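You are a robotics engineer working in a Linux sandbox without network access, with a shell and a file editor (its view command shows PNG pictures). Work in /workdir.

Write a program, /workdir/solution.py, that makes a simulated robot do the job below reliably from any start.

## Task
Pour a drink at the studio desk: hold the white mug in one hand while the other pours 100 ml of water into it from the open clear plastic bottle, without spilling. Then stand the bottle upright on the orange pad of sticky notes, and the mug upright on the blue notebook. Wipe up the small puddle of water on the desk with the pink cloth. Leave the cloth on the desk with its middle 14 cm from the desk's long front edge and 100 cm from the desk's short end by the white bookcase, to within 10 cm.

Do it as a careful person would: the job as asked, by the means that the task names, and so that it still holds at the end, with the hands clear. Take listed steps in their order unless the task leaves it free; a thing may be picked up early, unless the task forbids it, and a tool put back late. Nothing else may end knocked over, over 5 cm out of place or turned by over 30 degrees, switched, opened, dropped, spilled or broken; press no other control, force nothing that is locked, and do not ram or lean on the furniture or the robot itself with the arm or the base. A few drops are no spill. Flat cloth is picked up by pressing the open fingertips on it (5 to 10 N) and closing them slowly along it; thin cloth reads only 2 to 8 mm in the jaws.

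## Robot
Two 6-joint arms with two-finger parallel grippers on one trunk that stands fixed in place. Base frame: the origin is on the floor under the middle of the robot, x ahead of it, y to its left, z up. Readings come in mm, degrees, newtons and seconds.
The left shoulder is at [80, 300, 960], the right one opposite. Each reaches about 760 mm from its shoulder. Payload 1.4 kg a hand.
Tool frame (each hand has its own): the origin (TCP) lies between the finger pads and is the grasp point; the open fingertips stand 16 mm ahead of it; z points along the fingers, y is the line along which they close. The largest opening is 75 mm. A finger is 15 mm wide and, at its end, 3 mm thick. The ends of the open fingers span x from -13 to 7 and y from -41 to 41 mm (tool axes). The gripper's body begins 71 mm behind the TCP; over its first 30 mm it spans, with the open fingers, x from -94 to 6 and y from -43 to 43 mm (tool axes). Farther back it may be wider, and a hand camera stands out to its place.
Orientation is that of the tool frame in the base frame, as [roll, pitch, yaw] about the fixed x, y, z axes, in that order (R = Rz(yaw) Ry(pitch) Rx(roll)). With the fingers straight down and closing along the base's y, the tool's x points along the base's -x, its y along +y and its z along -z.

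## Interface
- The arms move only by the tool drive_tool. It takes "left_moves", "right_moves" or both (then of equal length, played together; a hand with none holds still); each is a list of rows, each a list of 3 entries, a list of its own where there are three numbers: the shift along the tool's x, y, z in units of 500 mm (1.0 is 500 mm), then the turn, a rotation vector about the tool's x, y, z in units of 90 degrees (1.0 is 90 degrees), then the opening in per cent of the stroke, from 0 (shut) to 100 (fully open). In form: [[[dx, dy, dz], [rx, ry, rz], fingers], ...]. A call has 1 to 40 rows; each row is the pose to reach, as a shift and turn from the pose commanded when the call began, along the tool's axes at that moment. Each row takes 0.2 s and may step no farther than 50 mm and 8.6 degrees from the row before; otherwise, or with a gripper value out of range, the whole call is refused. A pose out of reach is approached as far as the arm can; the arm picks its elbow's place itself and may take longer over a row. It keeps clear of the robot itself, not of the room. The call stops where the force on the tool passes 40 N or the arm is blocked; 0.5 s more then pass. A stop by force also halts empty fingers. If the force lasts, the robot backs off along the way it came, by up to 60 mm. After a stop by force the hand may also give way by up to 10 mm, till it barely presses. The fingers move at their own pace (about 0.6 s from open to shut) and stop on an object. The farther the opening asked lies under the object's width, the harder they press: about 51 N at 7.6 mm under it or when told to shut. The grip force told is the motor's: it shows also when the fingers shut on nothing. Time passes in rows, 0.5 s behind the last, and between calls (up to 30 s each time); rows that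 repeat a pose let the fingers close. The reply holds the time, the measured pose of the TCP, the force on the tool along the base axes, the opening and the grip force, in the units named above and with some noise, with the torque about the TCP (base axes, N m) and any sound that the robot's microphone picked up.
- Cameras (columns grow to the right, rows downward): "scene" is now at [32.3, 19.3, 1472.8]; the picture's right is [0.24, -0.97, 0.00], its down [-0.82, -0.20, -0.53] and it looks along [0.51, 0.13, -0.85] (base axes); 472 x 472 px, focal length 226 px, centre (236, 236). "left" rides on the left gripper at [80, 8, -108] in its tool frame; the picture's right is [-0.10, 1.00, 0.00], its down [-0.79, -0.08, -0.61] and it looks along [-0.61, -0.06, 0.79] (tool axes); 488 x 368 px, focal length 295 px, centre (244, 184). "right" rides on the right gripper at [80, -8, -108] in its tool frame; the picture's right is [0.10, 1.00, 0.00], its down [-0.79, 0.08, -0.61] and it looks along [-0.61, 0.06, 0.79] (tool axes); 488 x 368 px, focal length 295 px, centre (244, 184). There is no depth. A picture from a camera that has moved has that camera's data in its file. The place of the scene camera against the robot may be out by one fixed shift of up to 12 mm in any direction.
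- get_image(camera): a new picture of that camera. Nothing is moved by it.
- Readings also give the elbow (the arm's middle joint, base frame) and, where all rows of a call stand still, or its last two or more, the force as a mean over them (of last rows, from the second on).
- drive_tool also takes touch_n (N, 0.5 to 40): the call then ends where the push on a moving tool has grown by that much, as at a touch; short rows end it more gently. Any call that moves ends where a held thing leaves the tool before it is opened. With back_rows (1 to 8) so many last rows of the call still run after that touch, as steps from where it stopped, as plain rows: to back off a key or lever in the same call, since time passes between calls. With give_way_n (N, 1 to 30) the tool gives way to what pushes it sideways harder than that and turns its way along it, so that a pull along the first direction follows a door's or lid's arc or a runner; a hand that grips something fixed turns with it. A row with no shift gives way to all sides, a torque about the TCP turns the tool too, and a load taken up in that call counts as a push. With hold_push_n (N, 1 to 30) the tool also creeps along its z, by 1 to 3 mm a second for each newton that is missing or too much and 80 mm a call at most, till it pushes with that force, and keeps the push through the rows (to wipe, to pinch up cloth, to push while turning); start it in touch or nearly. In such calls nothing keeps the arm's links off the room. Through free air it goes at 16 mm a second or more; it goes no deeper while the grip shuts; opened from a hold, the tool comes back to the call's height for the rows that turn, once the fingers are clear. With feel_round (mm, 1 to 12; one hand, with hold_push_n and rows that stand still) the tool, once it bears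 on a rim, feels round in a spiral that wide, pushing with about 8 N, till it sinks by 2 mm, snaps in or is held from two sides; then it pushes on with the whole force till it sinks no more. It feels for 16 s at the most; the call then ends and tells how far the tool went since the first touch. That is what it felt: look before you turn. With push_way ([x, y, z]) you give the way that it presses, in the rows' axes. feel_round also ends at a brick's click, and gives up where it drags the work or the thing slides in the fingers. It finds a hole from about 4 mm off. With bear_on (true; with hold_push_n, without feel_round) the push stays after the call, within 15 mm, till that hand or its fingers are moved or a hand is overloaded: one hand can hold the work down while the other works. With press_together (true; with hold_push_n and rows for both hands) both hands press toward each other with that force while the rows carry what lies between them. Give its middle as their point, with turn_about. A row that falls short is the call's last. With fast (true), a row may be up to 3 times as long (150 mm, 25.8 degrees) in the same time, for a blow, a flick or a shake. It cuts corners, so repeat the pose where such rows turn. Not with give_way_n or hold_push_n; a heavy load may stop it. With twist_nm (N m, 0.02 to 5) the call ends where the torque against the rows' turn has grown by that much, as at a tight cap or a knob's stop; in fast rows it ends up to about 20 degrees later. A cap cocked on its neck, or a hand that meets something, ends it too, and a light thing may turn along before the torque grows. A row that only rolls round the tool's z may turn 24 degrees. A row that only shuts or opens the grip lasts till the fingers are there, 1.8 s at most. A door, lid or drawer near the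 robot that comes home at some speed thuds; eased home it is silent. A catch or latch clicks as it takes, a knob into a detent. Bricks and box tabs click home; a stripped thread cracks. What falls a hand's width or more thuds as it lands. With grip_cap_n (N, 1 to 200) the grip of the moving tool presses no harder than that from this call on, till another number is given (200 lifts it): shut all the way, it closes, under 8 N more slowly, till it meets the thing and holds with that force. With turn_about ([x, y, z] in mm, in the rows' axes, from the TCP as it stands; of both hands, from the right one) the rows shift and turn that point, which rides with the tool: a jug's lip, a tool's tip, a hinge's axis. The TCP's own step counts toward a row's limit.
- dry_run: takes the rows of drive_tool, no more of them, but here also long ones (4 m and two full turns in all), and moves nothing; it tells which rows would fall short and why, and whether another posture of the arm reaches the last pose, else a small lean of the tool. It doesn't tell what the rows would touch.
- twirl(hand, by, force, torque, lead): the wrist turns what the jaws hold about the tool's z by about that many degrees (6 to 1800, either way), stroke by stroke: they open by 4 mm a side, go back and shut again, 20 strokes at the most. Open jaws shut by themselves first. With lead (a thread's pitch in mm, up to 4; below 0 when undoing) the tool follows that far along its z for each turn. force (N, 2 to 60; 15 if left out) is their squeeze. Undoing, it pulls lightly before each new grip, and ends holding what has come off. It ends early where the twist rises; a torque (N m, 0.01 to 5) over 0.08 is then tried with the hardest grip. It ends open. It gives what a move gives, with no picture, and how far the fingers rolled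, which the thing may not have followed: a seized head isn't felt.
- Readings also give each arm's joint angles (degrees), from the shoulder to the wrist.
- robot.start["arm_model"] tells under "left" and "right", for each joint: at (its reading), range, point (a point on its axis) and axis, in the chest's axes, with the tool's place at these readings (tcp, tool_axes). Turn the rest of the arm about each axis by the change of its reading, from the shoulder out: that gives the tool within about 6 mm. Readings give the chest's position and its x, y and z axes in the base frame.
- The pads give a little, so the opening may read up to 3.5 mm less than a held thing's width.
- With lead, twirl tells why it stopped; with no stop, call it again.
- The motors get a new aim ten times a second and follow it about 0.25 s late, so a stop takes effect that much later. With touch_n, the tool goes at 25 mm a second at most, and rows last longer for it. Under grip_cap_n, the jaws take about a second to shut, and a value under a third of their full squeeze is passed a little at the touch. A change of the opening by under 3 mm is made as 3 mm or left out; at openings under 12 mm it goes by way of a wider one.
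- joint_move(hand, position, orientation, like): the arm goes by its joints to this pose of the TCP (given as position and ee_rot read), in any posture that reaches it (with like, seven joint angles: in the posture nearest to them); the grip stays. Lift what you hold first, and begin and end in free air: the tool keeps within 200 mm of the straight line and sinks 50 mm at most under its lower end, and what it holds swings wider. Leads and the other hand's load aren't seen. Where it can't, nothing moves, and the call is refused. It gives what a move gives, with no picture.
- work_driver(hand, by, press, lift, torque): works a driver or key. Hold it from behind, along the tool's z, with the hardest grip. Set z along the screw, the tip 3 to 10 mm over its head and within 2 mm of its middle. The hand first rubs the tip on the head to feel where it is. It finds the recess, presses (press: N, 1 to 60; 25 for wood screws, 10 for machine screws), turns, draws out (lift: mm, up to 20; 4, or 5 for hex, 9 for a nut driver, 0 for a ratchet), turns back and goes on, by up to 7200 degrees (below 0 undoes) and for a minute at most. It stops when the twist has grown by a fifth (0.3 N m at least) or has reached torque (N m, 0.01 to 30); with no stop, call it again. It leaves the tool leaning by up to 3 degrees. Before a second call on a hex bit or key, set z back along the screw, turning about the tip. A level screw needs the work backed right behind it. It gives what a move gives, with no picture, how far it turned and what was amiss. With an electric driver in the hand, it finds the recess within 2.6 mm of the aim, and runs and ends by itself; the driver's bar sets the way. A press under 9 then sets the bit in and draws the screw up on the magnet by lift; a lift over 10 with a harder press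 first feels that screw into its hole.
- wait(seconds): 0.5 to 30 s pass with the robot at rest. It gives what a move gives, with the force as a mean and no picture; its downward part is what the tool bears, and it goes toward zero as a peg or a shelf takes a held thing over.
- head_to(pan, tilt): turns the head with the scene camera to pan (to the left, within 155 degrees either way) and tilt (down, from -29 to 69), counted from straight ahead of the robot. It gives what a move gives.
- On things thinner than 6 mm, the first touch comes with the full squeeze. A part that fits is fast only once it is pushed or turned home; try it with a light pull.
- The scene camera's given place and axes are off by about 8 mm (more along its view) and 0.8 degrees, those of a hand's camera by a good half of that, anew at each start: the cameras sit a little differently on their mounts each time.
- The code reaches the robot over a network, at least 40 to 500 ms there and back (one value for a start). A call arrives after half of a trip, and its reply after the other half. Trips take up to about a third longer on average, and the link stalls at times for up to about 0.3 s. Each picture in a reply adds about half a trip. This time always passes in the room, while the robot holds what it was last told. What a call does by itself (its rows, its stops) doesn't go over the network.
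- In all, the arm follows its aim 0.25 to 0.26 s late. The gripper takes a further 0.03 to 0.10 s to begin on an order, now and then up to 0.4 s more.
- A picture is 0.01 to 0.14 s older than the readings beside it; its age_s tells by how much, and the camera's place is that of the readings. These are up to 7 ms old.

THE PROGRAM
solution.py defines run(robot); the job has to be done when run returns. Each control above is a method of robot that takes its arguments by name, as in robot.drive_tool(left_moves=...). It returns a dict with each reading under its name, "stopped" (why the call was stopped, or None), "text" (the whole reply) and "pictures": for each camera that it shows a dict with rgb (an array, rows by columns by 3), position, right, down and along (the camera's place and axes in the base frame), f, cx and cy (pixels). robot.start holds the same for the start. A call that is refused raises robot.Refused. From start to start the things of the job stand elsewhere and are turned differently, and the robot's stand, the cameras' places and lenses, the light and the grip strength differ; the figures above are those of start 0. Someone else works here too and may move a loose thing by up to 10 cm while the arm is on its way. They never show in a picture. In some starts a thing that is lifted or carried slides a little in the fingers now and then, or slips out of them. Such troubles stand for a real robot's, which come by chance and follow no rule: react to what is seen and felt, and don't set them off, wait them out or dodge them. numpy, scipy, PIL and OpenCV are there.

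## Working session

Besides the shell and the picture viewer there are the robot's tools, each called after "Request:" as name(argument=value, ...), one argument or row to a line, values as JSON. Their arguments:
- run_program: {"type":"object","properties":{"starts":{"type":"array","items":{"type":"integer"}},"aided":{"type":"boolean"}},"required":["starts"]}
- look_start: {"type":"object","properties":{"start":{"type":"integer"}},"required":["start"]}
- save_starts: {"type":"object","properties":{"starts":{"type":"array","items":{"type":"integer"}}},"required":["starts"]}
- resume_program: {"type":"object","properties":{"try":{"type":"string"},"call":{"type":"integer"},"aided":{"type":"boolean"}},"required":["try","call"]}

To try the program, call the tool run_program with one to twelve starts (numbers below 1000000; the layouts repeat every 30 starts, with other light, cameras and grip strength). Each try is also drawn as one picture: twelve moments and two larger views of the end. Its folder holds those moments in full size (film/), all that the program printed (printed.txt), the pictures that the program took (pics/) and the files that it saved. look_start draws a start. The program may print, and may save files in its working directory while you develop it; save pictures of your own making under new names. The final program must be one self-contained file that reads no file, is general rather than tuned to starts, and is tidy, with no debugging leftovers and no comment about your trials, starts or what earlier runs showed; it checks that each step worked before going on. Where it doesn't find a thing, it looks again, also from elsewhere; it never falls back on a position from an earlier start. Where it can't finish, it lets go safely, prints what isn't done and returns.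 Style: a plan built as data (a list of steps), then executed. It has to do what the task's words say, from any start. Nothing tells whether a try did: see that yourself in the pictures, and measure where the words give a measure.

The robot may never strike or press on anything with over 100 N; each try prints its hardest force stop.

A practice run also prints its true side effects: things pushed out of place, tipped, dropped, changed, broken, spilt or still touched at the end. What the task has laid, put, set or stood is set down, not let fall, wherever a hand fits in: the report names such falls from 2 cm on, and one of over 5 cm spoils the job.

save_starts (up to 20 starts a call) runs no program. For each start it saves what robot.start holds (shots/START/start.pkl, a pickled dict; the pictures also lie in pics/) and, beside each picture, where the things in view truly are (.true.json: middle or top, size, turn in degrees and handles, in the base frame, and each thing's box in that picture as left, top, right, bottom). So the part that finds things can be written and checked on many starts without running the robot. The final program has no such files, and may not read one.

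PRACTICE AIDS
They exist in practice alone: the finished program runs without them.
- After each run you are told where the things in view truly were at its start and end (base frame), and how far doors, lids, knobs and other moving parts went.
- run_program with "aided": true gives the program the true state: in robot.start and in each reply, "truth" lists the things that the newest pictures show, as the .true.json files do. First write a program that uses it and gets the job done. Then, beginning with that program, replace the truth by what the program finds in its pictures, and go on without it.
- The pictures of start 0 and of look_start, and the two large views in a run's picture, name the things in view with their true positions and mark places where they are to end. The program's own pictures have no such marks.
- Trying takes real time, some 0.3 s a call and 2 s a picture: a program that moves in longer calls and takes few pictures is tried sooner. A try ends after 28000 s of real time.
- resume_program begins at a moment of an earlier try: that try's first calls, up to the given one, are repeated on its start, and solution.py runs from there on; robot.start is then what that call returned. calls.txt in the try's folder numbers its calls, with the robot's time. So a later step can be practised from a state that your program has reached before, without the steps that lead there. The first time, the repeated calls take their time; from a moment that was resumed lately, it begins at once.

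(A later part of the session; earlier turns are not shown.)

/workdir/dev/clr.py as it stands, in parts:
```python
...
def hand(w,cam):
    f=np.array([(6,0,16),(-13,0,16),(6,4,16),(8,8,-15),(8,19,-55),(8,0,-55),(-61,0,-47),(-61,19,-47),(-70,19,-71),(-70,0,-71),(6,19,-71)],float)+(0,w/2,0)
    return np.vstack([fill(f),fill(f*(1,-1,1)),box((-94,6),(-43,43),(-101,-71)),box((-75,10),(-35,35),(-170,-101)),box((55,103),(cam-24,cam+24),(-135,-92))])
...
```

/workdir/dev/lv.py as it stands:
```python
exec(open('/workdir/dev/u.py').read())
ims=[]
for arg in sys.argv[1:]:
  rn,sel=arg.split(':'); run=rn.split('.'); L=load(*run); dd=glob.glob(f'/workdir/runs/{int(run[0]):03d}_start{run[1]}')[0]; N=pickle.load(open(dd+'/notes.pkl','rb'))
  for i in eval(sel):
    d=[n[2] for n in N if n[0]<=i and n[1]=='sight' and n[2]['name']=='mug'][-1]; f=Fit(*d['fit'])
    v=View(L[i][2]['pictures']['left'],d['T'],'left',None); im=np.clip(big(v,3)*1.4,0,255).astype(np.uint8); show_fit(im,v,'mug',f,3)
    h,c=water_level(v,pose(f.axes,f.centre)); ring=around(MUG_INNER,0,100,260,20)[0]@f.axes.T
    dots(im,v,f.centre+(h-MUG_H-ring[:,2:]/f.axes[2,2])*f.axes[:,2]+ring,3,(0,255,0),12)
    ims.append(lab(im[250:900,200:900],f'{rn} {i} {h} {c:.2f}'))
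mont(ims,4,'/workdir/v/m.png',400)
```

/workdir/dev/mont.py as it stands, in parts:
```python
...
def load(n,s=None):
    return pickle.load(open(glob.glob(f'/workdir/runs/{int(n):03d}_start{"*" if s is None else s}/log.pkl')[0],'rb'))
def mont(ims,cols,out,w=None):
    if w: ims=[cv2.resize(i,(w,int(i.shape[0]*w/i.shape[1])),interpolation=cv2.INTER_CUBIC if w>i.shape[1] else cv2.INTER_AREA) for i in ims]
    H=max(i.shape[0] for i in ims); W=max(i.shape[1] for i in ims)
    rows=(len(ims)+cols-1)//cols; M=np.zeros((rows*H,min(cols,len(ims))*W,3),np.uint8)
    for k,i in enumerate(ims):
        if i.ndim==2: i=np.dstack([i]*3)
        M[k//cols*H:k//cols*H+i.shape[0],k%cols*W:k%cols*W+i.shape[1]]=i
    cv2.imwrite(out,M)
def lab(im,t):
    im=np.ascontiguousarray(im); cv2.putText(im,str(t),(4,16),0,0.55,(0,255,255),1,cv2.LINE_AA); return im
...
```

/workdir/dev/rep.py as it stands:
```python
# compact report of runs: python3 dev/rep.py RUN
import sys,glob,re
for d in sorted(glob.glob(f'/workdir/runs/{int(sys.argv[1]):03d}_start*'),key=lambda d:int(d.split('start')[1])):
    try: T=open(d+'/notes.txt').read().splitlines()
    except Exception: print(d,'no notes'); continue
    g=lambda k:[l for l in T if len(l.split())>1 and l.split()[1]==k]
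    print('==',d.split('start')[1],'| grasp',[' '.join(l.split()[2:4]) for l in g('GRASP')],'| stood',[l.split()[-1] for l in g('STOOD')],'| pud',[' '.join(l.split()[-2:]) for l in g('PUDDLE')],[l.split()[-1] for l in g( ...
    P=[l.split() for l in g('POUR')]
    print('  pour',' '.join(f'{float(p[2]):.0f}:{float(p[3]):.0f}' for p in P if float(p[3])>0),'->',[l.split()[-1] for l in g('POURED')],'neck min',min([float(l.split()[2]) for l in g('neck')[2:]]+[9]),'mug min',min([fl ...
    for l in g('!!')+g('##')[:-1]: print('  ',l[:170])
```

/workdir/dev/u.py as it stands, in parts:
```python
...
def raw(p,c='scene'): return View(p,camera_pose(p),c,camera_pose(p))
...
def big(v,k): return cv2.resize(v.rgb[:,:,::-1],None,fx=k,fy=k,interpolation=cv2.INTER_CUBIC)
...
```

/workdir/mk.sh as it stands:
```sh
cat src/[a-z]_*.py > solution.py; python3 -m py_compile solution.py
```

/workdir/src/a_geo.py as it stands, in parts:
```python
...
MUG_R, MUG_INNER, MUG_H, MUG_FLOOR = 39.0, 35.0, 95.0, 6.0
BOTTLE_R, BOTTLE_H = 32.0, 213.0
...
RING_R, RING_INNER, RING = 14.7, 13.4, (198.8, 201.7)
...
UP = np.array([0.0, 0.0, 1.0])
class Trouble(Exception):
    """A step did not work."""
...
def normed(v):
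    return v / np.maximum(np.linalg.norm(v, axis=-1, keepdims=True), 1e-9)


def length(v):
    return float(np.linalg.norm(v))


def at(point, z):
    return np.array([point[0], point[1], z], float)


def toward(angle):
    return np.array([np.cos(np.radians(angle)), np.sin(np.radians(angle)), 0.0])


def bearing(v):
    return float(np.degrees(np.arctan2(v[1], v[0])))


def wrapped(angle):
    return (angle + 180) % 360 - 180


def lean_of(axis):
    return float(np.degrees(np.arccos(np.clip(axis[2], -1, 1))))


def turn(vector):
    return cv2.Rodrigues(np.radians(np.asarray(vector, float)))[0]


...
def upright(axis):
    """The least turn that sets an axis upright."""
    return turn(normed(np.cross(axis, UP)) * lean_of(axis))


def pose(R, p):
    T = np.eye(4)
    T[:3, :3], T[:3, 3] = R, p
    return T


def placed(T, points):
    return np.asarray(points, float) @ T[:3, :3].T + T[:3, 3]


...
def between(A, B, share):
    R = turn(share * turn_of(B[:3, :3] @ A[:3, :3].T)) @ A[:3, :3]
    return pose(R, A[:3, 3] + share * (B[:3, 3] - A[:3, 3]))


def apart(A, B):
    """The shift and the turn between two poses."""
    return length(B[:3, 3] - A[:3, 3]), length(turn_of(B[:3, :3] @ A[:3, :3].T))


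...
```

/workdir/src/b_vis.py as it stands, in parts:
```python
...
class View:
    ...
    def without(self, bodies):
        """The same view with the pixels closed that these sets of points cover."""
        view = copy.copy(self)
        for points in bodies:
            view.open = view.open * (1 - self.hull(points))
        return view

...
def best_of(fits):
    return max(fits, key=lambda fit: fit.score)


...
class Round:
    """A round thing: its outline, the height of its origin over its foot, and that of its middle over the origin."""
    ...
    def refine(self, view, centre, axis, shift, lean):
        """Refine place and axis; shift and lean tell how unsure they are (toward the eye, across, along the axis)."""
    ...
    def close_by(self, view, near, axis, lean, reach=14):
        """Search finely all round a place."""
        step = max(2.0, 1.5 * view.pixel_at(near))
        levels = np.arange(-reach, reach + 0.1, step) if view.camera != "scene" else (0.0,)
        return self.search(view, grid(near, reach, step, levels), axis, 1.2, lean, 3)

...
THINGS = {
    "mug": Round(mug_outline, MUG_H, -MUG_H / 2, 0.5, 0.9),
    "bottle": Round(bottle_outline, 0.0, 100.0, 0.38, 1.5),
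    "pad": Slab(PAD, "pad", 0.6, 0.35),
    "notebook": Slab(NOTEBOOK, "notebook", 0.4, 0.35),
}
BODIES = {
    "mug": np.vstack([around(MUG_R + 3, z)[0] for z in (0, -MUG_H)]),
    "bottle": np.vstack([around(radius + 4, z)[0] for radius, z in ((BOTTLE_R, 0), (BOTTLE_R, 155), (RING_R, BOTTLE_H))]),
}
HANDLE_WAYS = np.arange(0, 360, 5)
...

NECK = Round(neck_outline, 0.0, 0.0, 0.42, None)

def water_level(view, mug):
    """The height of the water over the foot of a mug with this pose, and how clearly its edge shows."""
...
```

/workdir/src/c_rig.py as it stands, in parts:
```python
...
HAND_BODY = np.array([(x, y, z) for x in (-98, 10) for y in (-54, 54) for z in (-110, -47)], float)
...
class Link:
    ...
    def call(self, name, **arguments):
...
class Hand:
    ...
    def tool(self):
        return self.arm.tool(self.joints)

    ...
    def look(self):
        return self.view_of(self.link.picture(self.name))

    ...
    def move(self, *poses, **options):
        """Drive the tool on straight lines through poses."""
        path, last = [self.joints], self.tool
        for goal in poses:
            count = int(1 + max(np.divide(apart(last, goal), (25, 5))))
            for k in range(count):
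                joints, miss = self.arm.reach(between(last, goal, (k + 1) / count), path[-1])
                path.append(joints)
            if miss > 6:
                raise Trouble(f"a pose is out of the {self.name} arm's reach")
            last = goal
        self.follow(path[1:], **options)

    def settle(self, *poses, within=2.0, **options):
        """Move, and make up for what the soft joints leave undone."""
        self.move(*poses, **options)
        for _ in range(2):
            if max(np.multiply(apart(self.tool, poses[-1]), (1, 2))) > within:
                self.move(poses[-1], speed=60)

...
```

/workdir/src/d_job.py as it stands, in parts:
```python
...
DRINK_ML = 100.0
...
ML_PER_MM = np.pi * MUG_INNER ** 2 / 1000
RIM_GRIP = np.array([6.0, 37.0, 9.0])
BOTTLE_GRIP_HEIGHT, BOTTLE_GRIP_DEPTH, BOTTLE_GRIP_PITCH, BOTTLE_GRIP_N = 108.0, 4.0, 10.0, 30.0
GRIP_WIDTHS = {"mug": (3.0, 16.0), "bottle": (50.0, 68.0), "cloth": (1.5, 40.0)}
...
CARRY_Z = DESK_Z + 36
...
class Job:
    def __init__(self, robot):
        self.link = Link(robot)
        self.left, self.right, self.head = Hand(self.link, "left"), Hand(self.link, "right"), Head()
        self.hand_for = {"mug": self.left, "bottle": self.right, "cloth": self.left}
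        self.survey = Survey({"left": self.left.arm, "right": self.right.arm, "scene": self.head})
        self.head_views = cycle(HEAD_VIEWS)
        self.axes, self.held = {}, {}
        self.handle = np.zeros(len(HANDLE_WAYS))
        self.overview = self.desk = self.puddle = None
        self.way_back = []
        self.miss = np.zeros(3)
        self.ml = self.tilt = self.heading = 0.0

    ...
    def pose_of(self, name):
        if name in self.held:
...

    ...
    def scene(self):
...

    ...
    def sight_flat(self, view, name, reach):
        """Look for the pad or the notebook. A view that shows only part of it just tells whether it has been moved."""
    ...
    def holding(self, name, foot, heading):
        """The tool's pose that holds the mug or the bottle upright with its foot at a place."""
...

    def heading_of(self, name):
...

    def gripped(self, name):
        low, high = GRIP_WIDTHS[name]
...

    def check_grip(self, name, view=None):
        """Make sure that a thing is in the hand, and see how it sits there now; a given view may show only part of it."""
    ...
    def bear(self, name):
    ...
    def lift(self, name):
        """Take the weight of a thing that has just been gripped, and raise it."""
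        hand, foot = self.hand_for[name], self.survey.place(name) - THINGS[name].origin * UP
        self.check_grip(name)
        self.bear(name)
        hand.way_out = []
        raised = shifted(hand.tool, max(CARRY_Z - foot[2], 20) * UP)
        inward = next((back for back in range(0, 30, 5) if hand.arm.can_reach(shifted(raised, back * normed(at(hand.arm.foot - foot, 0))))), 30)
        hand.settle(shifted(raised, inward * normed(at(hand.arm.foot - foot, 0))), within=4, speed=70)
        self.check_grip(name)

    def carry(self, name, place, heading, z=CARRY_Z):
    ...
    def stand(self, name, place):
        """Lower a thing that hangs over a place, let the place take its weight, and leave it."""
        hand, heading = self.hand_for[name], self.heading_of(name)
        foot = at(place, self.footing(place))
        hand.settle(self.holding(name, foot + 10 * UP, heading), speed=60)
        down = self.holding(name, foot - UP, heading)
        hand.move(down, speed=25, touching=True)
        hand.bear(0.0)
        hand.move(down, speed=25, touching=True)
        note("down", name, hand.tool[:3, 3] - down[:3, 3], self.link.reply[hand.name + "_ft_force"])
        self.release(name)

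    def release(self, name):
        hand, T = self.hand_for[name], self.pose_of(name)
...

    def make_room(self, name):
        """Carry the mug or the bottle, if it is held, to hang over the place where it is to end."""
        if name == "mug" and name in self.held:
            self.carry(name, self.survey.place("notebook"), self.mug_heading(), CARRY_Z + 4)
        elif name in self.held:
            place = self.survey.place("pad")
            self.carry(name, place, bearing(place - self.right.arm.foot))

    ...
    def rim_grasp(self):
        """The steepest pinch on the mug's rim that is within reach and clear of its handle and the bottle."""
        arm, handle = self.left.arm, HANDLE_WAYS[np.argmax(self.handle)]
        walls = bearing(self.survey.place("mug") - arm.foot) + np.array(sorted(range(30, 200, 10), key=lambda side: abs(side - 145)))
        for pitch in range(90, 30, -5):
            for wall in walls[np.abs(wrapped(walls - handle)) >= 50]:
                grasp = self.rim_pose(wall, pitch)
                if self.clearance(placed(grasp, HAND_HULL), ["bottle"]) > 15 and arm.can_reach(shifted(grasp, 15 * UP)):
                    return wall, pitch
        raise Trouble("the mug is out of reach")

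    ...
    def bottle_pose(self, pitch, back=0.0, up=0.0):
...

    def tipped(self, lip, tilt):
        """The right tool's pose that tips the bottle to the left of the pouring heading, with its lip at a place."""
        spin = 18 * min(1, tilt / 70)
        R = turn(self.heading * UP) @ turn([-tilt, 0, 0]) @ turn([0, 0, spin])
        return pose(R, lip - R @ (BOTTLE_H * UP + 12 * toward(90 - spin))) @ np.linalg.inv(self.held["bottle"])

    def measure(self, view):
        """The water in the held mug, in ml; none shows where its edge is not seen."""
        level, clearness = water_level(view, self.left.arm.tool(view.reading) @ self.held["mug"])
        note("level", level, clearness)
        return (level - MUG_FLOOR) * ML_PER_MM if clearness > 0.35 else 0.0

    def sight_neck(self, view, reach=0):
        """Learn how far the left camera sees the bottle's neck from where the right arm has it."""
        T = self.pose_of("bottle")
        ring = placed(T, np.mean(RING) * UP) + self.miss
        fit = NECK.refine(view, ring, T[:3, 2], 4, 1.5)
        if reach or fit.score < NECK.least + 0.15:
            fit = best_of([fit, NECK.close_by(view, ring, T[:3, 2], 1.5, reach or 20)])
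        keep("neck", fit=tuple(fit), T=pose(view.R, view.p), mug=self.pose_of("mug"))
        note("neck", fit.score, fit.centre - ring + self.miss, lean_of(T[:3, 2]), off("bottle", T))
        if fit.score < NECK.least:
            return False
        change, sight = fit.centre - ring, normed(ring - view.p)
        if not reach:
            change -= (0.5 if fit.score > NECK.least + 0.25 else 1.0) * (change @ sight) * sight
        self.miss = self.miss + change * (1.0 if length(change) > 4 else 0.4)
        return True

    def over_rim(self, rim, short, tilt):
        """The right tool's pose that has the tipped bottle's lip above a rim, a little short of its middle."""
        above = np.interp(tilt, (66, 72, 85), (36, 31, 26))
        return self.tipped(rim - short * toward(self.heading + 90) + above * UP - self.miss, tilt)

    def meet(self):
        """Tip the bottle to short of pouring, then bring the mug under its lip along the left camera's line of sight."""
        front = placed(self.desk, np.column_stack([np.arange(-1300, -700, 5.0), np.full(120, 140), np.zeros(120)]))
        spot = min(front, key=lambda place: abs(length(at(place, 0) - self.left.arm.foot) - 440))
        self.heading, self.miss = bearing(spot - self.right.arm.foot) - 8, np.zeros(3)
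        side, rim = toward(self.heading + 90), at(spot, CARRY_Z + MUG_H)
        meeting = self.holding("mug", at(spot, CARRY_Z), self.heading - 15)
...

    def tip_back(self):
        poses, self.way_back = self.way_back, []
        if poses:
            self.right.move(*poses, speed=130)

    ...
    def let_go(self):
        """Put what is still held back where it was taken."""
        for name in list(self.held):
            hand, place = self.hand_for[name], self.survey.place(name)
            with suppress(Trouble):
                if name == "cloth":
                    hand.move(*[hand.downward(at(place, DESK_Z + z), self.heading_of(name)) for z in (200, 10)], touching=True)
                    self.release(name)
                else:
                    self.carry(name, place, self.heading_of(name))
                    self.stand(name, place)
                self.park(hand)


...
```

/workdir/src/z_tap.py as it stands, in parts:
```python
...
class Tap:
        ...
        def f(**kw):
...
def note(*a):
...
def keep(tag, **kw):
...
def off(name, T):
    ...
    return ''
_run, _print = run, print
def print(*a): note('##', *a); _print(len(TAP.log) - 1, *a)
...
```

```bash
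cd /workdir; python3 - <<'E'
p='src/b_vis.py'; s=open(p).read()
s=s.replace("NECK = Round(neck_outline, 0.0, 0.0, 0.42, None)","NECK = Round(neck_outline, 0.0, 0.0, 0.45, None)")
open(p,'w').write(s)

p='src/c_rig.py'; s=open(p).read()
s=s.replace('''                joints, miss = self.arm.reach(between(last, goal, (k + 1) / count), path[-1])
                path.append(joints)
            if miss > 6:
''','''                path.append(self.arm.reach(between(last, goal, (k + 1) / count), path[-1])[0])
            if np.greater(apart(self.arm.tool(path[-1]), goal), (8, 12)).any():
''')
open(p,'w').write(s)

p='src/d_job.py'; s=open(p).read()
s=s.replace("= 108.0, 4.0, 10.0, 30.0","= 108.0, 1.0, 10.0, 30.0")
s=s.replace('''        """The steepest pinch on the mug's rim that is within reach and clear of its handle and the bottle."""
        arm, handle = self.left.arm, HANDLE_WAYS[np.argmax(self.handle)]
        walls = bearing(self.survey.place("mug") - arm.foot) + np.array(sorted(range(30, 200, 10), key=lambda side: abs(side - 145)))
        for pitch in range(90, 30, -5):
            for wall in walls[np.abs(wrapped(walls - handle)) >= 50]:
''','''        """The steepest pinch on the rim that is in reach and clear; if it can, with the handle away from the pouring hand."""
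        arm, handle = self.left.arm, HANDLE_WAYS[np.argmax(self.handle)]
        best = bearing(self.survey.place("mug") - arm.foot) + 145
        walls = [wall for wall in best + np.arange(-115, 50, 10) if abs(wrapped(handle - wall)) >= 50]
        walls.sort(key=lambda wall: abs(wall - best) + 3 * max(0, 50 - abs(wrapped(handle - wall - 168))))
        for pitch in range(90, 30, -5):
            for wall in walls:
''')
a=s.index('    def tipped'); b=s.index('    def tip_back')
s=s[:a]+'''    def tipped(self, lip, tilt):
        """The right tool's pose that tips the bottle to the left of the pouring heading, with its lip at a place."""
        spin = 22 * min(1, tilt / 70)
        R = turn(self.heading * UP) @ turn([-tilt, 0, 0]) @ turn([0, 0, spin])
        return pose(R, lip - R @ (BOTTLE_H * UP + 12 * toward(90 - spin))) @ np.linalg.inv(self.held["bottle"])

    def over_rim(self, rim, short, tilt):
        """The right tool's pose that has the tipped bottle's lip above a rim, short of its middle."""
        above = np.interp(tilt, (66, 72, 85, 100), (39, 34, 27, 23))
        return self.tipped(rim + turn(self.heading * UP) @ (-4, -short, above) - self.miss, tilt)

    def measure(self, view):
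        """The water in the held mug, in ml; none shows where its edge is not seen."""
        level, clearness = water_level(view, self.left.arm.tool(view.reading) @ self.held["mug"])
        note("level", level, clearness)
        return (level - MUG_FLOOR) * ML_PER_MM if clearness > 0.35 else 0.0

    def sight_neck(self, view, reach=0):
        """Learn how far the left camera sees the bottle's neck from where the right arm has it."""
        T = self.pose_of("bottle")
        ring = placed(T, np.mean(RING) * UP) + self.miss
        fit = NECK.refine(view, ring, T[:3, 2], 4, 2)
        if reach or fit.score < NECK.least + 0.1:
            fit = best_of([fit, NECK.close_by(view, ring, T[:3, 2], 2, reach or 20)])
        keep("neck", fit=tuple(fit), T=pose(view.R, view.p), mug=self.pose_of("mug"))
        note("neck", fit.score, fit.centre - ring + self.miss, lean_of(T[:3, 2]), off("bottle", T))
        if fit.score < NECK.least:
            return False
        change = fit.centre - ring
        self.miss = self.miss + change * (1.0 if reach else 0.7 if length(change) > 6 else 0.3)
        return True

    def check_seat(self):
        """A bottle that has slid far in the fingers would bring the hand too near the mug, so it is taken anew."""
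        neck, place = BOTTLE_H * UP, self.survey.place("bottle")
        meant = placed(np.linalg.inv(self.bottle_pose(BOTTLE_GRIP_PITCH)), place + neck)
        note("SEAT", placed(self.held["bottle"], neck) - meant)
        if length(placed(self.held["bottle"], neck) - meant) > 20:
            self.put_back("bottle")
            raise Trouble("the bottle has slid in the fingers")

    def meet(self):
        """Tip the bottle to short of pouring, then bring the mug under its lip along the left camera's line of sight."""
        front = placed(self.desk, np.column_stack([np.arange(-1300, -700, 5.0), np.full(120, 140), np.zeros(120)]))
        spot = min(front, key=lambda place: abs(length(at(place, 0) - self.left.arm.foot) - 440))
        self.heading, self.miss = bearing(spot - self.right.arm.foot) - 8, np.zeros(3)
        side, rim = toward(self.heading + 90), at(spot, CARRY_Z + MUG_H)
        self.carry("bottle", spot - 200 * side, self.heading)
        self.check_seat()
        meeting = self.holding("mug", at(spot, CARRY_Z), self.heading - 15)
        sight = normed(rim - 36 * side + 40 * UP - (meeting @ self.left.mount)[:3, 3])
        self.carry("mug", spot - 80 * sight, self.heading - 15, CARRY_Z - 80 * sight[2])
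        tipping = [self.tipped(rim - np.interp(tilt, (0, 60), (188, 62)) * side + np.interp(tilt, (0, 30, 60), (118, 100, 54)) * UP, tilt)
                   for tilt in np.linspace(0, 60, 13)]
        self.way_back = tipping[::-1]
        self.right.move(*tipping, self.over_rim(rim, 24, 68), speed=130)
        for back, short, tilt, reach in ((80, 24, 68, 42), (80, 22, 68, 12), (40, 18, 70, 0), (0, 15, 72, 0)):
            self.right.settle(self.over_rim(rim, short, tilt), speed=60)
            self.left.settle(self.holding("mug", at(spot, CARRY_Z) - back * sight, self.heading - 15), within=3, speed=60)
            view = self.left.look()
            if not self.sight_neck(view.without([placed(self.pose_of("mug"), BODIES["mug"])]) if reach else view, reach):
                raise Trouble("the bottle's neck is not seen over the mug")
        self.way_back[:0] = [self.over_rim(rim, 15, 72), self.over_rim(rim + 6 * UP, 40, 66)]

    def pour(self):
        """Tip the bottle by small steps, the smaller the fuller the mug and the faster its water rises."""
        self.meet()
        tilt, dry_tilt, unseen, steady = 72.0, max(76.0, self.tilt - 4), 0, self.left.tool
        while True:
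            view = self.left.look()
            past_hand = view.without([placed(self.right.tool, HAND_BODY) + self.miss])
            self.check_grip("mug", past_hand.without([placed(self.pose_of("bottle"), BODIES["bottle"]) + self.miss]))
            ml = max(self.measure(past_hand), self.ml - 3)
            rise, self.ml = ml - self.ml, ml
            pushed = at((self.left.tool - steady)[:2, 3], 0)
            note("POUR", tilt, self.ml, self.link.reply["clock"], pushed)
            if self.ml + rise / 2 > DRINK_ML - 1:
                break
            unseen = 0 if self.sight_neck(view) else unseen + 1
            if unseen > 2 or tilt > 104 or length(pushed) > 10 or not self.gripped("bottle"):
                raise Trouble("the bottle does not pour as it should")
            if not unseen:
                tilt += 2 if tilt < dry_tilt else np.clip((DRINK_ML - self.ml - 2 * rise) / 40, 0.2 * (rise < 2), 1)
            self.tilt = max(self.tilt, tilt)
            self.right.move(self.over_rim(self.pose_of("mug")[:3, 3] - pushed, 15, tilt), speed=40)
            self.link.call("wait", seconds=0.6)
        self.right.move(self.way_back.pop(0), speed=120)
        self.right.move(self.way_back.pop(0), self.way_back[0], speed=100)
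        self.sight_flat(self.scene(), "pad", 130)
        self.tip_back()
        self.check_grip("mug")
        self.ml = self.measure(self.left.look())
        note("POURED", self.ml)
        if self.ml < DRINK_ML - 7:
            raise Trouble(f"the mug holds only {self.ml:.0f} ml")

'''+s[b:]
s=s.replace('''    def make_room(self, name):''','''    def put_back(self, name):
        place = self.survey.place(name)
        self.carry(name, place, self.first_heading[name])
        self.stand(name, place)

    def make_room(self, name):''')
s=s.replace('''        self.check_grip(name)
        self.bear(name)
        hand.way_out = []''','''        self.check_grip(name)
        self.first_heading[name] = self.heading_of(name)
        self.bear(name)
        hand.way_out = []''')
s=s.replace("self.axes, self.held = {}, {}","self.axes, self.held, self.first_heading = {}, {}, {}")
s=s.replace('''                    self.carry(name, place, self.heading_of(name))
                    self.stand(name, place)
''','''                    self.put_back(name)
''')
s=s.replace('''        self.release(name)

    def release''','''        if name == "mug" and self.ml: final_note(self)
        self.release(name)

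    def release''')
open(p,'w').write(s)

p='src/z_tap.py'; s=open(p).read()
s=s.replace("_run, _print = run, print",'''def final_note(job):
    v = job.left.look(); T = job.left.arm.tool(v.reading) @ job.held['mug']; f = THINGS['mug'].refine(v, T[:3, 3], T[:3, 2], 3, 2)
    R = upright(f.axes[:, 2]); v.p = f.centre + R @ (v.p - f.centre); v.R = R @ v.R
    h, c = water_level(v, pose(np.eye(3), f.centre)); note('FINAL', (h - MUG_FLOOR) * ML_PER_MM, c, f.score, off('mug', T))
_run, _print = run, print''')
open(p,'w').write(s)
p='dev/rep.py'; s=open(p).read()
s=s.replace("[l.split()[-1] for l in g('POURED')],","[l.split()[-1] for l in g('POURED')],'final',[' '.join(l.split()[2:5]+l.split()[-1:]) for l in g('FINAL')],'pushed',max([max(abs(float(x)) for x in l.split('[')[1].split(']')[0].split()) for l in g('POUR') if '[' in l]+[0]),")
open(p,'w').write(s)
E
sh mk.sh
```

```text
(no output)
```

Request:
run_program(
  starts=[5,11,2,13],
  aided=true,
)

```text
start 5: the program ran to its end; ended at 543 s after 333 calls; force stops 0; side effects: none; picture: runs/015_start5/film.png
truly, at the start (base frame, mm): mug middle [394.0, -42.0, 797.0], turned -141.0 degrees; water bottle middle [581.0, -140.0, 856.0], turned -21.0 degrees; sticky notes middle [725.0, -317.0, 755.0], turned -109.0 degrees; blue notebook middle [289.0, 152.0, 758.0], turned 114.0 degrees; pink microfibre cloth middle [481.0, 558.0, 756.0], its own corners [[393.0, 487.0, 752.0], [403.0, 483.0, 754.0], [404.0, 483.0, 757.0], [399.0, 498.0, 763.0]], 28% lying open; desk side leaf top [750.0, -269.0, 750.0], turned -45.0 degrees; ratchet screwdriver middle [259.0, 363.0, 768.0], turned -123.0 degrees; notebook cover middle [289.0, 152.0, 767.0], turned to -0.0 degrees (shut 0.0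, open 178.0); bit case lid middle [255.0, 445.0, 763.0], turned to -0.0 degrees (shut 0.0, open 150.0); bit case middle [255.0, 445.0, 756.0], turned -72.0 degrees; knob controller middle [199.0, 583.0, 832.0], turned -46.0 degrees; controller stand middle [207.0, 586.0, 820.0], turned -45.0 degrees; lid middle [693.0, -42.0, 756.0], turned -45.0 degrees; marker pen middle [792.0, 226.0, 759.0], turned 43.0 degrees; battery charger middle [735.0, 57.0, 765.0], turned -45.0 degrees
truly, at the end (base frame, mm): mug middle [288.0, 136.0, 815.0], turned -129.0 degrees; water bottle middle [725.0, -313.0, 866.0], turned -43.0 degrees; sticky notes middle [725.0, -318.0, 755.0], turned -109.0 degrees; blue notebook middle [289.0, 152.0, 758.0], turned 113.0 degrees; pink microfibre cloth middle [466.0, 6.0, 767.0], its own corners [[384.0, -59.0, 754.0], [411.0, -77.0, 757.0], [419.0, -89.0, 765.0], [409.0, -75.0, 782.0]], 19% lying open; desk side leaf top [750.0, -269.0, 750.0], turned -45.0 degrees; controller plug middle [273.0, 561.0, 856.0], turned 44.0 degrees; bit case lid middle [255.0, 445.0, 763.0], turned to -0.0 degrees (shut 0.0, open 150.0); bit case middle [255.0, 445.0, 756.0], turned -72.0 degrees; knob controller middle [199.0, 583.0, 832.0], turned -46.0 degrees; ratchet screwdriver middle [259.0, 363.0, 768.0], turned -123.0 degrees; spare lead plug middle [399.0, 542.0, 753.0], turned 61.0 degrees; controller stand middle [207.0, 586.0, 820.0], turned -45.0 degrees; controller cord middle [421.0, 645.0, 778.0]; notebook cover middle [289.0, 152.0, 767.0], turned to -0.0 degrees (shut 0.0, open 178.0)
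truly, parts that move: notebook cover turns from 0 (shut) to 178 (open) degrees: -0 at the start, -0 to -0 on the way, -0 at the end; bit case lid turns from 0 (shut) to 150 (open) degrees: -0 at the start, -0 to -0 on the way, -0 at the end; backslash key slides from 0 (shut) to 1 (open) mm: -0 at the start, -0 to -0 on the way, -0 at the end; delete key slides from 0 (shut) to 1 (open) mm: -0 at the start, -0 to -0 on the way, -0 at the end; enter key slides from 0 (shut) to 1 (open) mm: -0 at the start, -0 to -0 on the way, -0 at the end; charger switch slides from 0 (shut) to 10 (open) mm: 0 at the start, 0 to 0 on the way, 0 at the end; fourth encoder knob turns from -140 (shut) to 140 (open) degrees: -0 at the start, -0 to -0 on the way, -0 at the end; third encoder knob turns from -140 (shut) to 140 (open) degrees: -0 at the start, -0 to -0 on the way, -0 at the end
28 pour 100 ml into the mug: the mug is no longer where it was
178 pour 100 ml into the mug: the mug holds only 90 ml
333 Done; the mug holds about 97 ml.

start 11: the program ran to its end; ended at 333 s after 220 calls; force stops 0; side effects: none; picture: runs/015_start11/film.png
truly, at the start (base frame, mm): mug middle [400.0, 91.0, 797.0], turned 47.0 degrees; water bottle middle [547.0, 52.0, 856.0], turned 125.0 degrees; sticky notes middle [594.0, -33.0, 755.0], turned -53.0 degrees; blue notebook middle [343.0, 260.0, 758.0], turned -50.0 degrees; desk side leaf top [750.0, -127.0, 750.0], turned -45.0 degrees; notebook cover middle [343.0, 260.0, 767.0], turned to -0.0 degrees (shut 0.0, open 178.0); ratchet screwdriver middle [259.0, 504.0, 768.0], turned -123.0 degrees; bit case lid middle [255.0, 587.0, 763.0], turned to -0.0 degrees (shut 0.0, open 150.0); battery charger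 middle [735.0, 198.0, 765.0], turned -45.0 degrees; lid middle [693.0, 99.0, 756.0], turned -45.0 degrees; marker pen middle [792.0, 368.0, 759.0], turned 43.0 degrees; controller plug middle [273.0, 702.0, 856.0], turned 44.0 degrees; twelfth encoder knob middle [210.0, 683.0, 842.0], turned to -0.0 degrees (shut -140.0, open 140.0); rechargeable cell middle [766.0, 118.0, 757.0], turned -59.0 degrees; fourth encoder knob middle [243.0, 714.0, 870.0], turned to -0.0 degrees (shut -140.0, open 140.0)
truly, at the end (base frame, mm): mug middle [337.0, 273.0, 815.0], turned 103.0 degrees; water bottle middle [598.0, -33.0, 866.0], turned 116.0 degrees; sticky notes middle [594.0, -33.0, 755.0], turned -53.0 degrees; blue notebook middle [343.0, 260.0, 758.0], turned -50.0 degrees; pink microfibre cloth middle [483.0, 122.0, 764.0], its own corners [[371.0, 180.0, 751.0], [396.0, 125.0, 754.0], [391.0, 109.0, 763.0], [399.0, 119.0, 768.0]], 24% lying open; desk side leaf top [750.0, -127.0, 750.0], turned -45.0 degrees; ratchet screwdriver middle [259.0, 504.0, 768.0], turned -123.0 degrees; notebook cover middle [343.0, 260.0, 767.0], turned to -0.0 degrees (shut 0.0, open 178.0); bit case lid middle [255.0, 587.0, 763.0], turned to -0.0 degrees (shut 0.0, open 150.0); bit case middle [255.0, 587.0, 756.0], turned -72.0 degrees; spare lead plug middle [399.0, 684.0, 754.0], turned 59.0 degrees
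truly, parts that move: notebook cover turns from 0 (shut) to 178 (open) degrees: -0 at the start, -0 to -0 on the way, -0 at the end; bit case lid turns from 0 (shut) to 150 (open) degrees: -0 at the start, -0 to -0 on the way, -0 at the end; twelfth encoder knob turns from -140 (shut) to 140 (open) degrees: -0 at the start, -0 to -0 on the way, -0 at the end; fourth encoder knob turns from -140 (shut) to 140 (open) degrees: -0 at the start, -0 to -0 on the way, -0 at the end; seventh encoder knob turns from -140 (shut) to 140 (open) degrees: -0 at the start, -0 to -0 on the way, -0 at the end; third encoder knob turns from -140 (shut) to 140 (open) degrees: -0 at the start, -0 to -0 on the way, -0 at the end; tenth encoder knob turns from -140 (shut) to 140 (open) degrees: -0 at the start, -0 to -0 on the way, -0 at the end; fourteenth encoder knob turns from -140 (shut) to 140 (open) degrees: -0 at the start, -0 to -0 on the way, -0 at the end
220 Done; the mug holds about 95 ml.

start 2: the program ran to its end; ended at 333 s after 216 calls; force stops 0; side effects: none; picture: runs/015_start2/film.png
truly, at the start (base frame, mm): mug middle [477.0, 20.0, 797.0], turned -177.0 degrees; water bottle middle [633.0, -22.0, 856.0], turned 103.0 degrees; sticky notes middle [808.0, -196.0, 755.0], turned -164.0 degrees; blue notebook middle [331.0, 247.0, 758.0], turned 67.0 degrees; desk side leaf top [785.0, -163.0, 750.0], turned -45.0 degrees; notebook cover middle [331.0, 247.0, 767.0], turned to -0.0 degrees (shut 0.0, open 178.0); ratchet screwdriver middle [295.0, 469.0, 768.0], turned -123.0 degrees; battery charger middle [771.0, 163.0, 765.0], turned -45.0 degrees; lid middle [728.0, 64.0, 756.0], turned -45.0 degrees; knob controller middle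 [234.0, 689.0, 832.0], turned -46.0 degrees; controller stand middle [242.0, 692.0, 820.0], turned -45.0 degrees
truly, at the end (base frame, mm): mug middle [312.0, 243.0, 815.0], turned -156.0 degrees; water bottle middle [802.0, -193.0, 866.0], turned 85.0 degrees; sticky notes middle [808.0, -196.0, 755.0], turned -164.0 degrees; blue notebook middle [331.0, 247.0, 758.0], turned 67.0 degrees; pink microfibre cloth middle [494.0, 110.0, 765.0], its own corners [[410.0, 174.0, 774.0], [415.0, 85.0, 751.0], [414.0, 76.0, 755.0], [413.0, 97.0, 762.0]], 21% lying open; desk side leaf top [785.0, -163.0, 750.0], turned -45.0 degrees; ratchet screwdriver middle [295.0, 469.0, 768.0], turned -123.0 degrees; bit case lid middle [290.0, 551.0, 763.0], turned to -0.0 degrees (shut 0.0, open 150.0); bit case middle [290.0, 552.0, 756.0], turned -72.0 degrees; notebook cover middle [331.0, 247.0, 767.0], turned to -0.0 degrees (shut 0.0, open 178.0)
truly, parts that move: notebook cover turns from 0 (shut) to 178 (open) degrees: -0 at the start, -0 to -0 on the way, -0 at the end; bit case lid turns from 0 (shut) to 150 (open) degrees: -0 at the start, -0 to -0 on the way, -0 at the end; charger switch slides from 0 (shut) to 10 (open) mm: 0 at the start, 0 to 0 on the way, 0 at the end; send button slides from 0 (shut) to 2 (open) mm: -0 at the start, -0 to -0 on the way, -0 at the end; tape record key slides from 0 (shut) to 4 (open) mm: -0 at the start, -0 to -0 on the way, -0 at the end; tape play key slides from 0 (shut) to 4 (open) mm: -0 at the start, -0 to -0 on the way, -0 at the end; sixteenth encoder knob turns from -140 (shut) to 140 (open) degrees: -0 at the start, -0 to -0 on the way, -0 at the end; twelfth encoder knob turns from -140 (shut) to 140 (open) degrees: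 -0 at the start, -0 to -0 on the way, -0 at the end
216 Done; the mug holds about 96 ml.

start 13: the program ran to its end; ended at 430 s after 298 calls; force stops 0; side effects: none; picture: runs/015_start13/film.png
truly, at the start (base frame, mm): mug middle [504.0, -8.0, 797.0], turned -161.0 degrees; water bottle middle [549.0, -127.0, 856.0], turned 132.0 degrees; sticky notes middle [728.0, -124.0, 755.0], turned -135.0 degrees; blue notebook middle [342.0, 149.0, 758.0], turned 151.0 degrees; pink microfibre cloth middle [481.0, 558.0, 756.0], its own corners [[393.0, 487.0, 752.0], [403.0, 483.0, 754.0], [404.0, 483.0, 757.0], [399.0, 498.0, 763.0]], 28% lying open; desk side leaf top [750.0, -269.0, 750.0], turned -45.0 degrees; notebook cover middle [342.0, 149.0, 767.0], turned to -0.0 degrees (shut 0.0, open 178.0); ratchet screwdriver middle [259.0, 363.0, 768.0], turned -123.0 degrees; bit case lid middle [255.0, 445.0, 763.0], turned to -0.0 degrees (shut 0.0, open 150.0); knob controller middle [199.0, 583.0, 832.0], turned -46.0 degrees; lid middle [693.0, -42.0, 756.0], turned -45.0 degrees; marker pen middle [792.0, 226.0, 759.0], turned 43.0 degrees; battery charger middle [735.0, 57.0, 765.0], turned -45.0 degrees
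truly, at the end (base frame, mm): mug middle [311.0, 152.0, 815.0], turned -178.0 degrees; water bottle middle [720.0, -129.0, 866.0], turned 127.0 degrees; sticky notes middle [728.0, -124.0, 755.0], turned -135.0 degrees; blue notebook middle [342.0, 149.0, 758.0], turned 151.0 degrees; pink microfibre cloth middle [479.0, 4.0, 767.0], its own corners [[397.0, -52.0, 751.0], [401.0, -53.0, 754.0], [400.0, -54.0, 757.0], [392.0, -32.0, 766.0]], 19% lying open; desk side leaf top [750.0, -269.0, 750.0], turned -45.0 degrees; controller plug middle [273.0, 561.0, 856.0], turned 44.0 degrees; fourth encoder knob middle [243.0, 573.0, 870.0], turned to -0.0 degrees (shut -140.0, open 140.0); eighth encoder knob middle [226.0, 557.0, 856.0], turned to -0.0 degrees (shut -140.0, open 140.0); bit case lid middle [255.0, 445.0, 763.0], turned to -0.0 degrees (shut 0.0, open 150.0); bit case middle [255.0, 445.0, 756.0], turned -72.0 degrees; knob controller middle [199.0, 583.0, 832.0], turned -46.0 degrees; ratchet screwdriver middle [259.0, 363.0, 768.0], turned -123.0 degrees; controller stand middle [207.0, 586.0, 820.0], turned -45.0 degrees; controller cord middle [421.0, 645.0, 778.0]; notebook cover middle [342.0, 149.0, 767.0], turned to -0.0 degrees (shut 0.0, open 178.0)
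truly, parts that move: notebook cover turns from 0 (shut) to 178 (open) degrees: -0 at the start, -0 to -0 on the way, -0 at the end; bit case lid turns from 0 (shut) to 150 (open) degrees: -0 at the start, -0 to -0 on the way, -0 at the end; delete key slides from 0 (shut) to 1 (open) mm: -0 at the start, -0 to -0 on the way, -0 at the end; enter key slides from 0 (shut) to 1 (open) mm: -0 at the start, -0 to -0 on the way, -0 at the end; second shift key slides from 0 (shut) to 1 (open) mm: -0 at the start, -0 to -0 on the way, -0 at the end; fourth encoder knob turns from -140 (shut) to 140 (open) degrees: -0 at the start, -0 to -0 on the way, -0 at the end; eighth encoder knob turns from -140 (shut) to 140 (open) degrees: -0 at the start, -0 to -0 on the way, -0 at the end; charger switch slides from 0 (shut) to 10 (open) mm: 0 at the start, 0 to 0 on the way, 0 at the end
139 pour 100 ml into the mug: the mug holds only 90 ml
298 Done; the mug holds about 93 ml.
```

```bash
cd /workdir; python3 dev/rep.py 15; grep -h SEAT runs/015*/notes.txt | paste -s
```

```text
== 2 | grasp ['107.22 90'] | stood ['-18.24', '-72.01'] | pud ['0.55 0.27'] ['0.17'] | laid [' 25.9 -32.1  10. ']
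  pour 90:20 91:41 91:55 92:70 92:76 92:78 93:88 93:91 93:97 -> ['96.21'] final ['98.14 0.79 0.64 1/1'] pushed 1.8 neck min 0.71 mug min 0.59 bottle min 0.44
== 5 | grasp ['107.35 90', '97.77 70', '112.2 90'] | stood ['-28.32', '-68.84'] | pud ['0.51 0.26'] ['0.11'] | laid [' 20.1 -41.   10. ']
  pour 86:18 87:37 88:66 88:75 88:76 88:87 88:89 89:100 72:90 74:89 76:89 78:89 80:89 82:89 84:89 86:89 86:89 87:89 87:89 87:89 87:89 88:89 88:89 88:89 88:89 89:89 89:89 89:89 89:89 90:102 -> ['90.44', '97.17'] final ['99.1 0.69 0.6 0/0'] pushed 1.1 neck min 0.6 mug min 0.49 bottle min 0.36
   28 ## pour 100 ml into the mug: the mug is no longer where it was
   178 ## pour 100 ml into the mug: the mug holds only 90 ml
== 11 | grasp ['105.88 90'] | stood ['-31.04', '-71.68'] | pud ['0.41 0.31'] ['0.17'] | laid [' 28.4 -29.9  10. ']
  pour 90:13 91:33 92:50 92:63 92:73 93:87 93:84 93:90 93:90 93:94 93:99 -> ['95.25'] final ['93.32 0.48 0.77 2/0'] pushed 1.4 neck min 0.71 mug min 0.67 bottle min 0.46
   203 !! drive_tool stopped in row 12 (left hand): the held thing left the tool; the commanded pose is now the measured one None
== 13 | grasp ['146.2 90'] | stood ['-25.41', '-63.53'] | pud ['0.5 0.22'] ['0.18'] | laid ['21.9 -3.9 10. ']
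  pour 87:14 88:39 88:61 88:63 89:74 89:81 89:96 72:92 74:92 76:93 78:93 80:92 82:92 84:92 86:93 86:92 86:92 87:92 87:92 87:92 87:93 87:92 88:92 88:92 88:92 88:92 88:92 89:92 89:92 89:95 89:94 89:100 -> ['90.44', '93.32'] final ['91.4 0.8 0.66 1/1'] pushed 1.6 neck min 0.6 mug min 0.58 bottle min 0.4
   139 ## pour 100 ml into the mug: the mug holds only 90 ml
54 SEAT [-2.1  0.1  3.5]	57 SEAT [-3.  -2.1  3.1]	141 SEAT [-3.  -2.1  3.1]	57 SEAT [-0.9 -1.7 -0. ]	97 SEAT [ 1.2 -2.5 -1.1]	180 SEAT [ 6.2  0.  -9.1]
```

```bash
cd /workdir; tail -24 runs/015_start11/notes.txt | cut -c1-130; sed -n '200,206p' runs/015_start11/calls.txt | cut -c1-100;  grep -E "^1[4-6][0-9] (pad|bottle|STOOD)" runs/015_start2/notes.txt | cut -c1-100; python3 - <<'E'
exec(open('/workdir/dev/u.py').read())
L=load('15','11'); i=[int(l.split()[0]) for l in open('/workdir/runs/015_start11/notes.txt') if 'PUDDLE' in l][0]
P=[j for j in range(i-6,i+1) if L[j][0]=='get_image'][-3:]+[[int(l.split()[0]) for l in open('/workdir/runs/015_start11/notes.txt') if 'LEFT' in l][0]]
mont([lab(big(raw(L[j][2]['pictures']['left']),1.6),str(j)) for j in P],2,'/workdir/v/m.png',700)
E
```

```text
160 held bottle 0.48 [102.5   0.8  25.1] 1.98 60.6 T[ 4.  -6.5 -1.4] 1/0
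161 pad scene 0.55 [-0.8  1.5 -0.2]
166 down bottle [ 1.3 -2.3  0.6] [-4.0, -1.0, 3.0]
172 bottle right 0.73 [ 5.7  3.2 -7.6] [587.5 -31. ] NEW
172 pad right 0.76 [-3.3 -1.8  1.6]
172 STOOD bottle -31.04
175 held mug 0.77 [-11.1 -36.6  -7.9] 0.09 7.0 T[-2.1 -3.4  2.6] 2/0
176 notebook left 0.55 [ 2.5  1.7 -4.3]
181 down mug [-0.7  0.  -0.9] [4.2, 0.5, -1.8]
182 FINAL 93.32 0.48 0.77 T[-0.6 -4.2  3.9] 2/0
188 mug left 0.96 [-0.9  0.3  1.3] [341.9 258.5] NEW
188 notebook left 0.64 [ 2.3  4.9 -4.5]
188 STOOD mug -71.68
194 PUDDLE [483.1 447.5 750. ] 0.41 0.31
196 cloth left 15200 [498.3 673.1 760. ]
198 cloth left 21584 [488.9 692.8 760. ]
200 cloth left 21376 [486. 699. 760.]
203 !! drive_tool stopped in row 12 (left hand): the held thing left the tool; the commanded pose is now the measured one None
203 pinch 13.8 [4.  4.9 9.4] [1.4, 0.8, 1.0]
208 wiped 6.6 [5.5 3.1 8.7] [-4.5, -1.4, 4.9]
211 LEFT 0.17
219 cloth left 20352 [488.2 120.2 760. ]
219 LAID [ 28.4 -29.9  10. ] [459.9 150.2 750. ] [ 20. -20.   0.]
220 ## Done; the mug holds about 95 ml.
200 259.0 s get_image
201 260.9 s drive_tool
202 261.8 s drive_tool
203 267.4 s drive_tool
204 271.7 s drive_tool
205 277.1 s drive_tool
206 279.9 s drive_tool
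152 pad scene 0.85 [-3.5 -0.5 -0.1]
161 pad scene 0.54 [-4.   3.6 -0.7]
```

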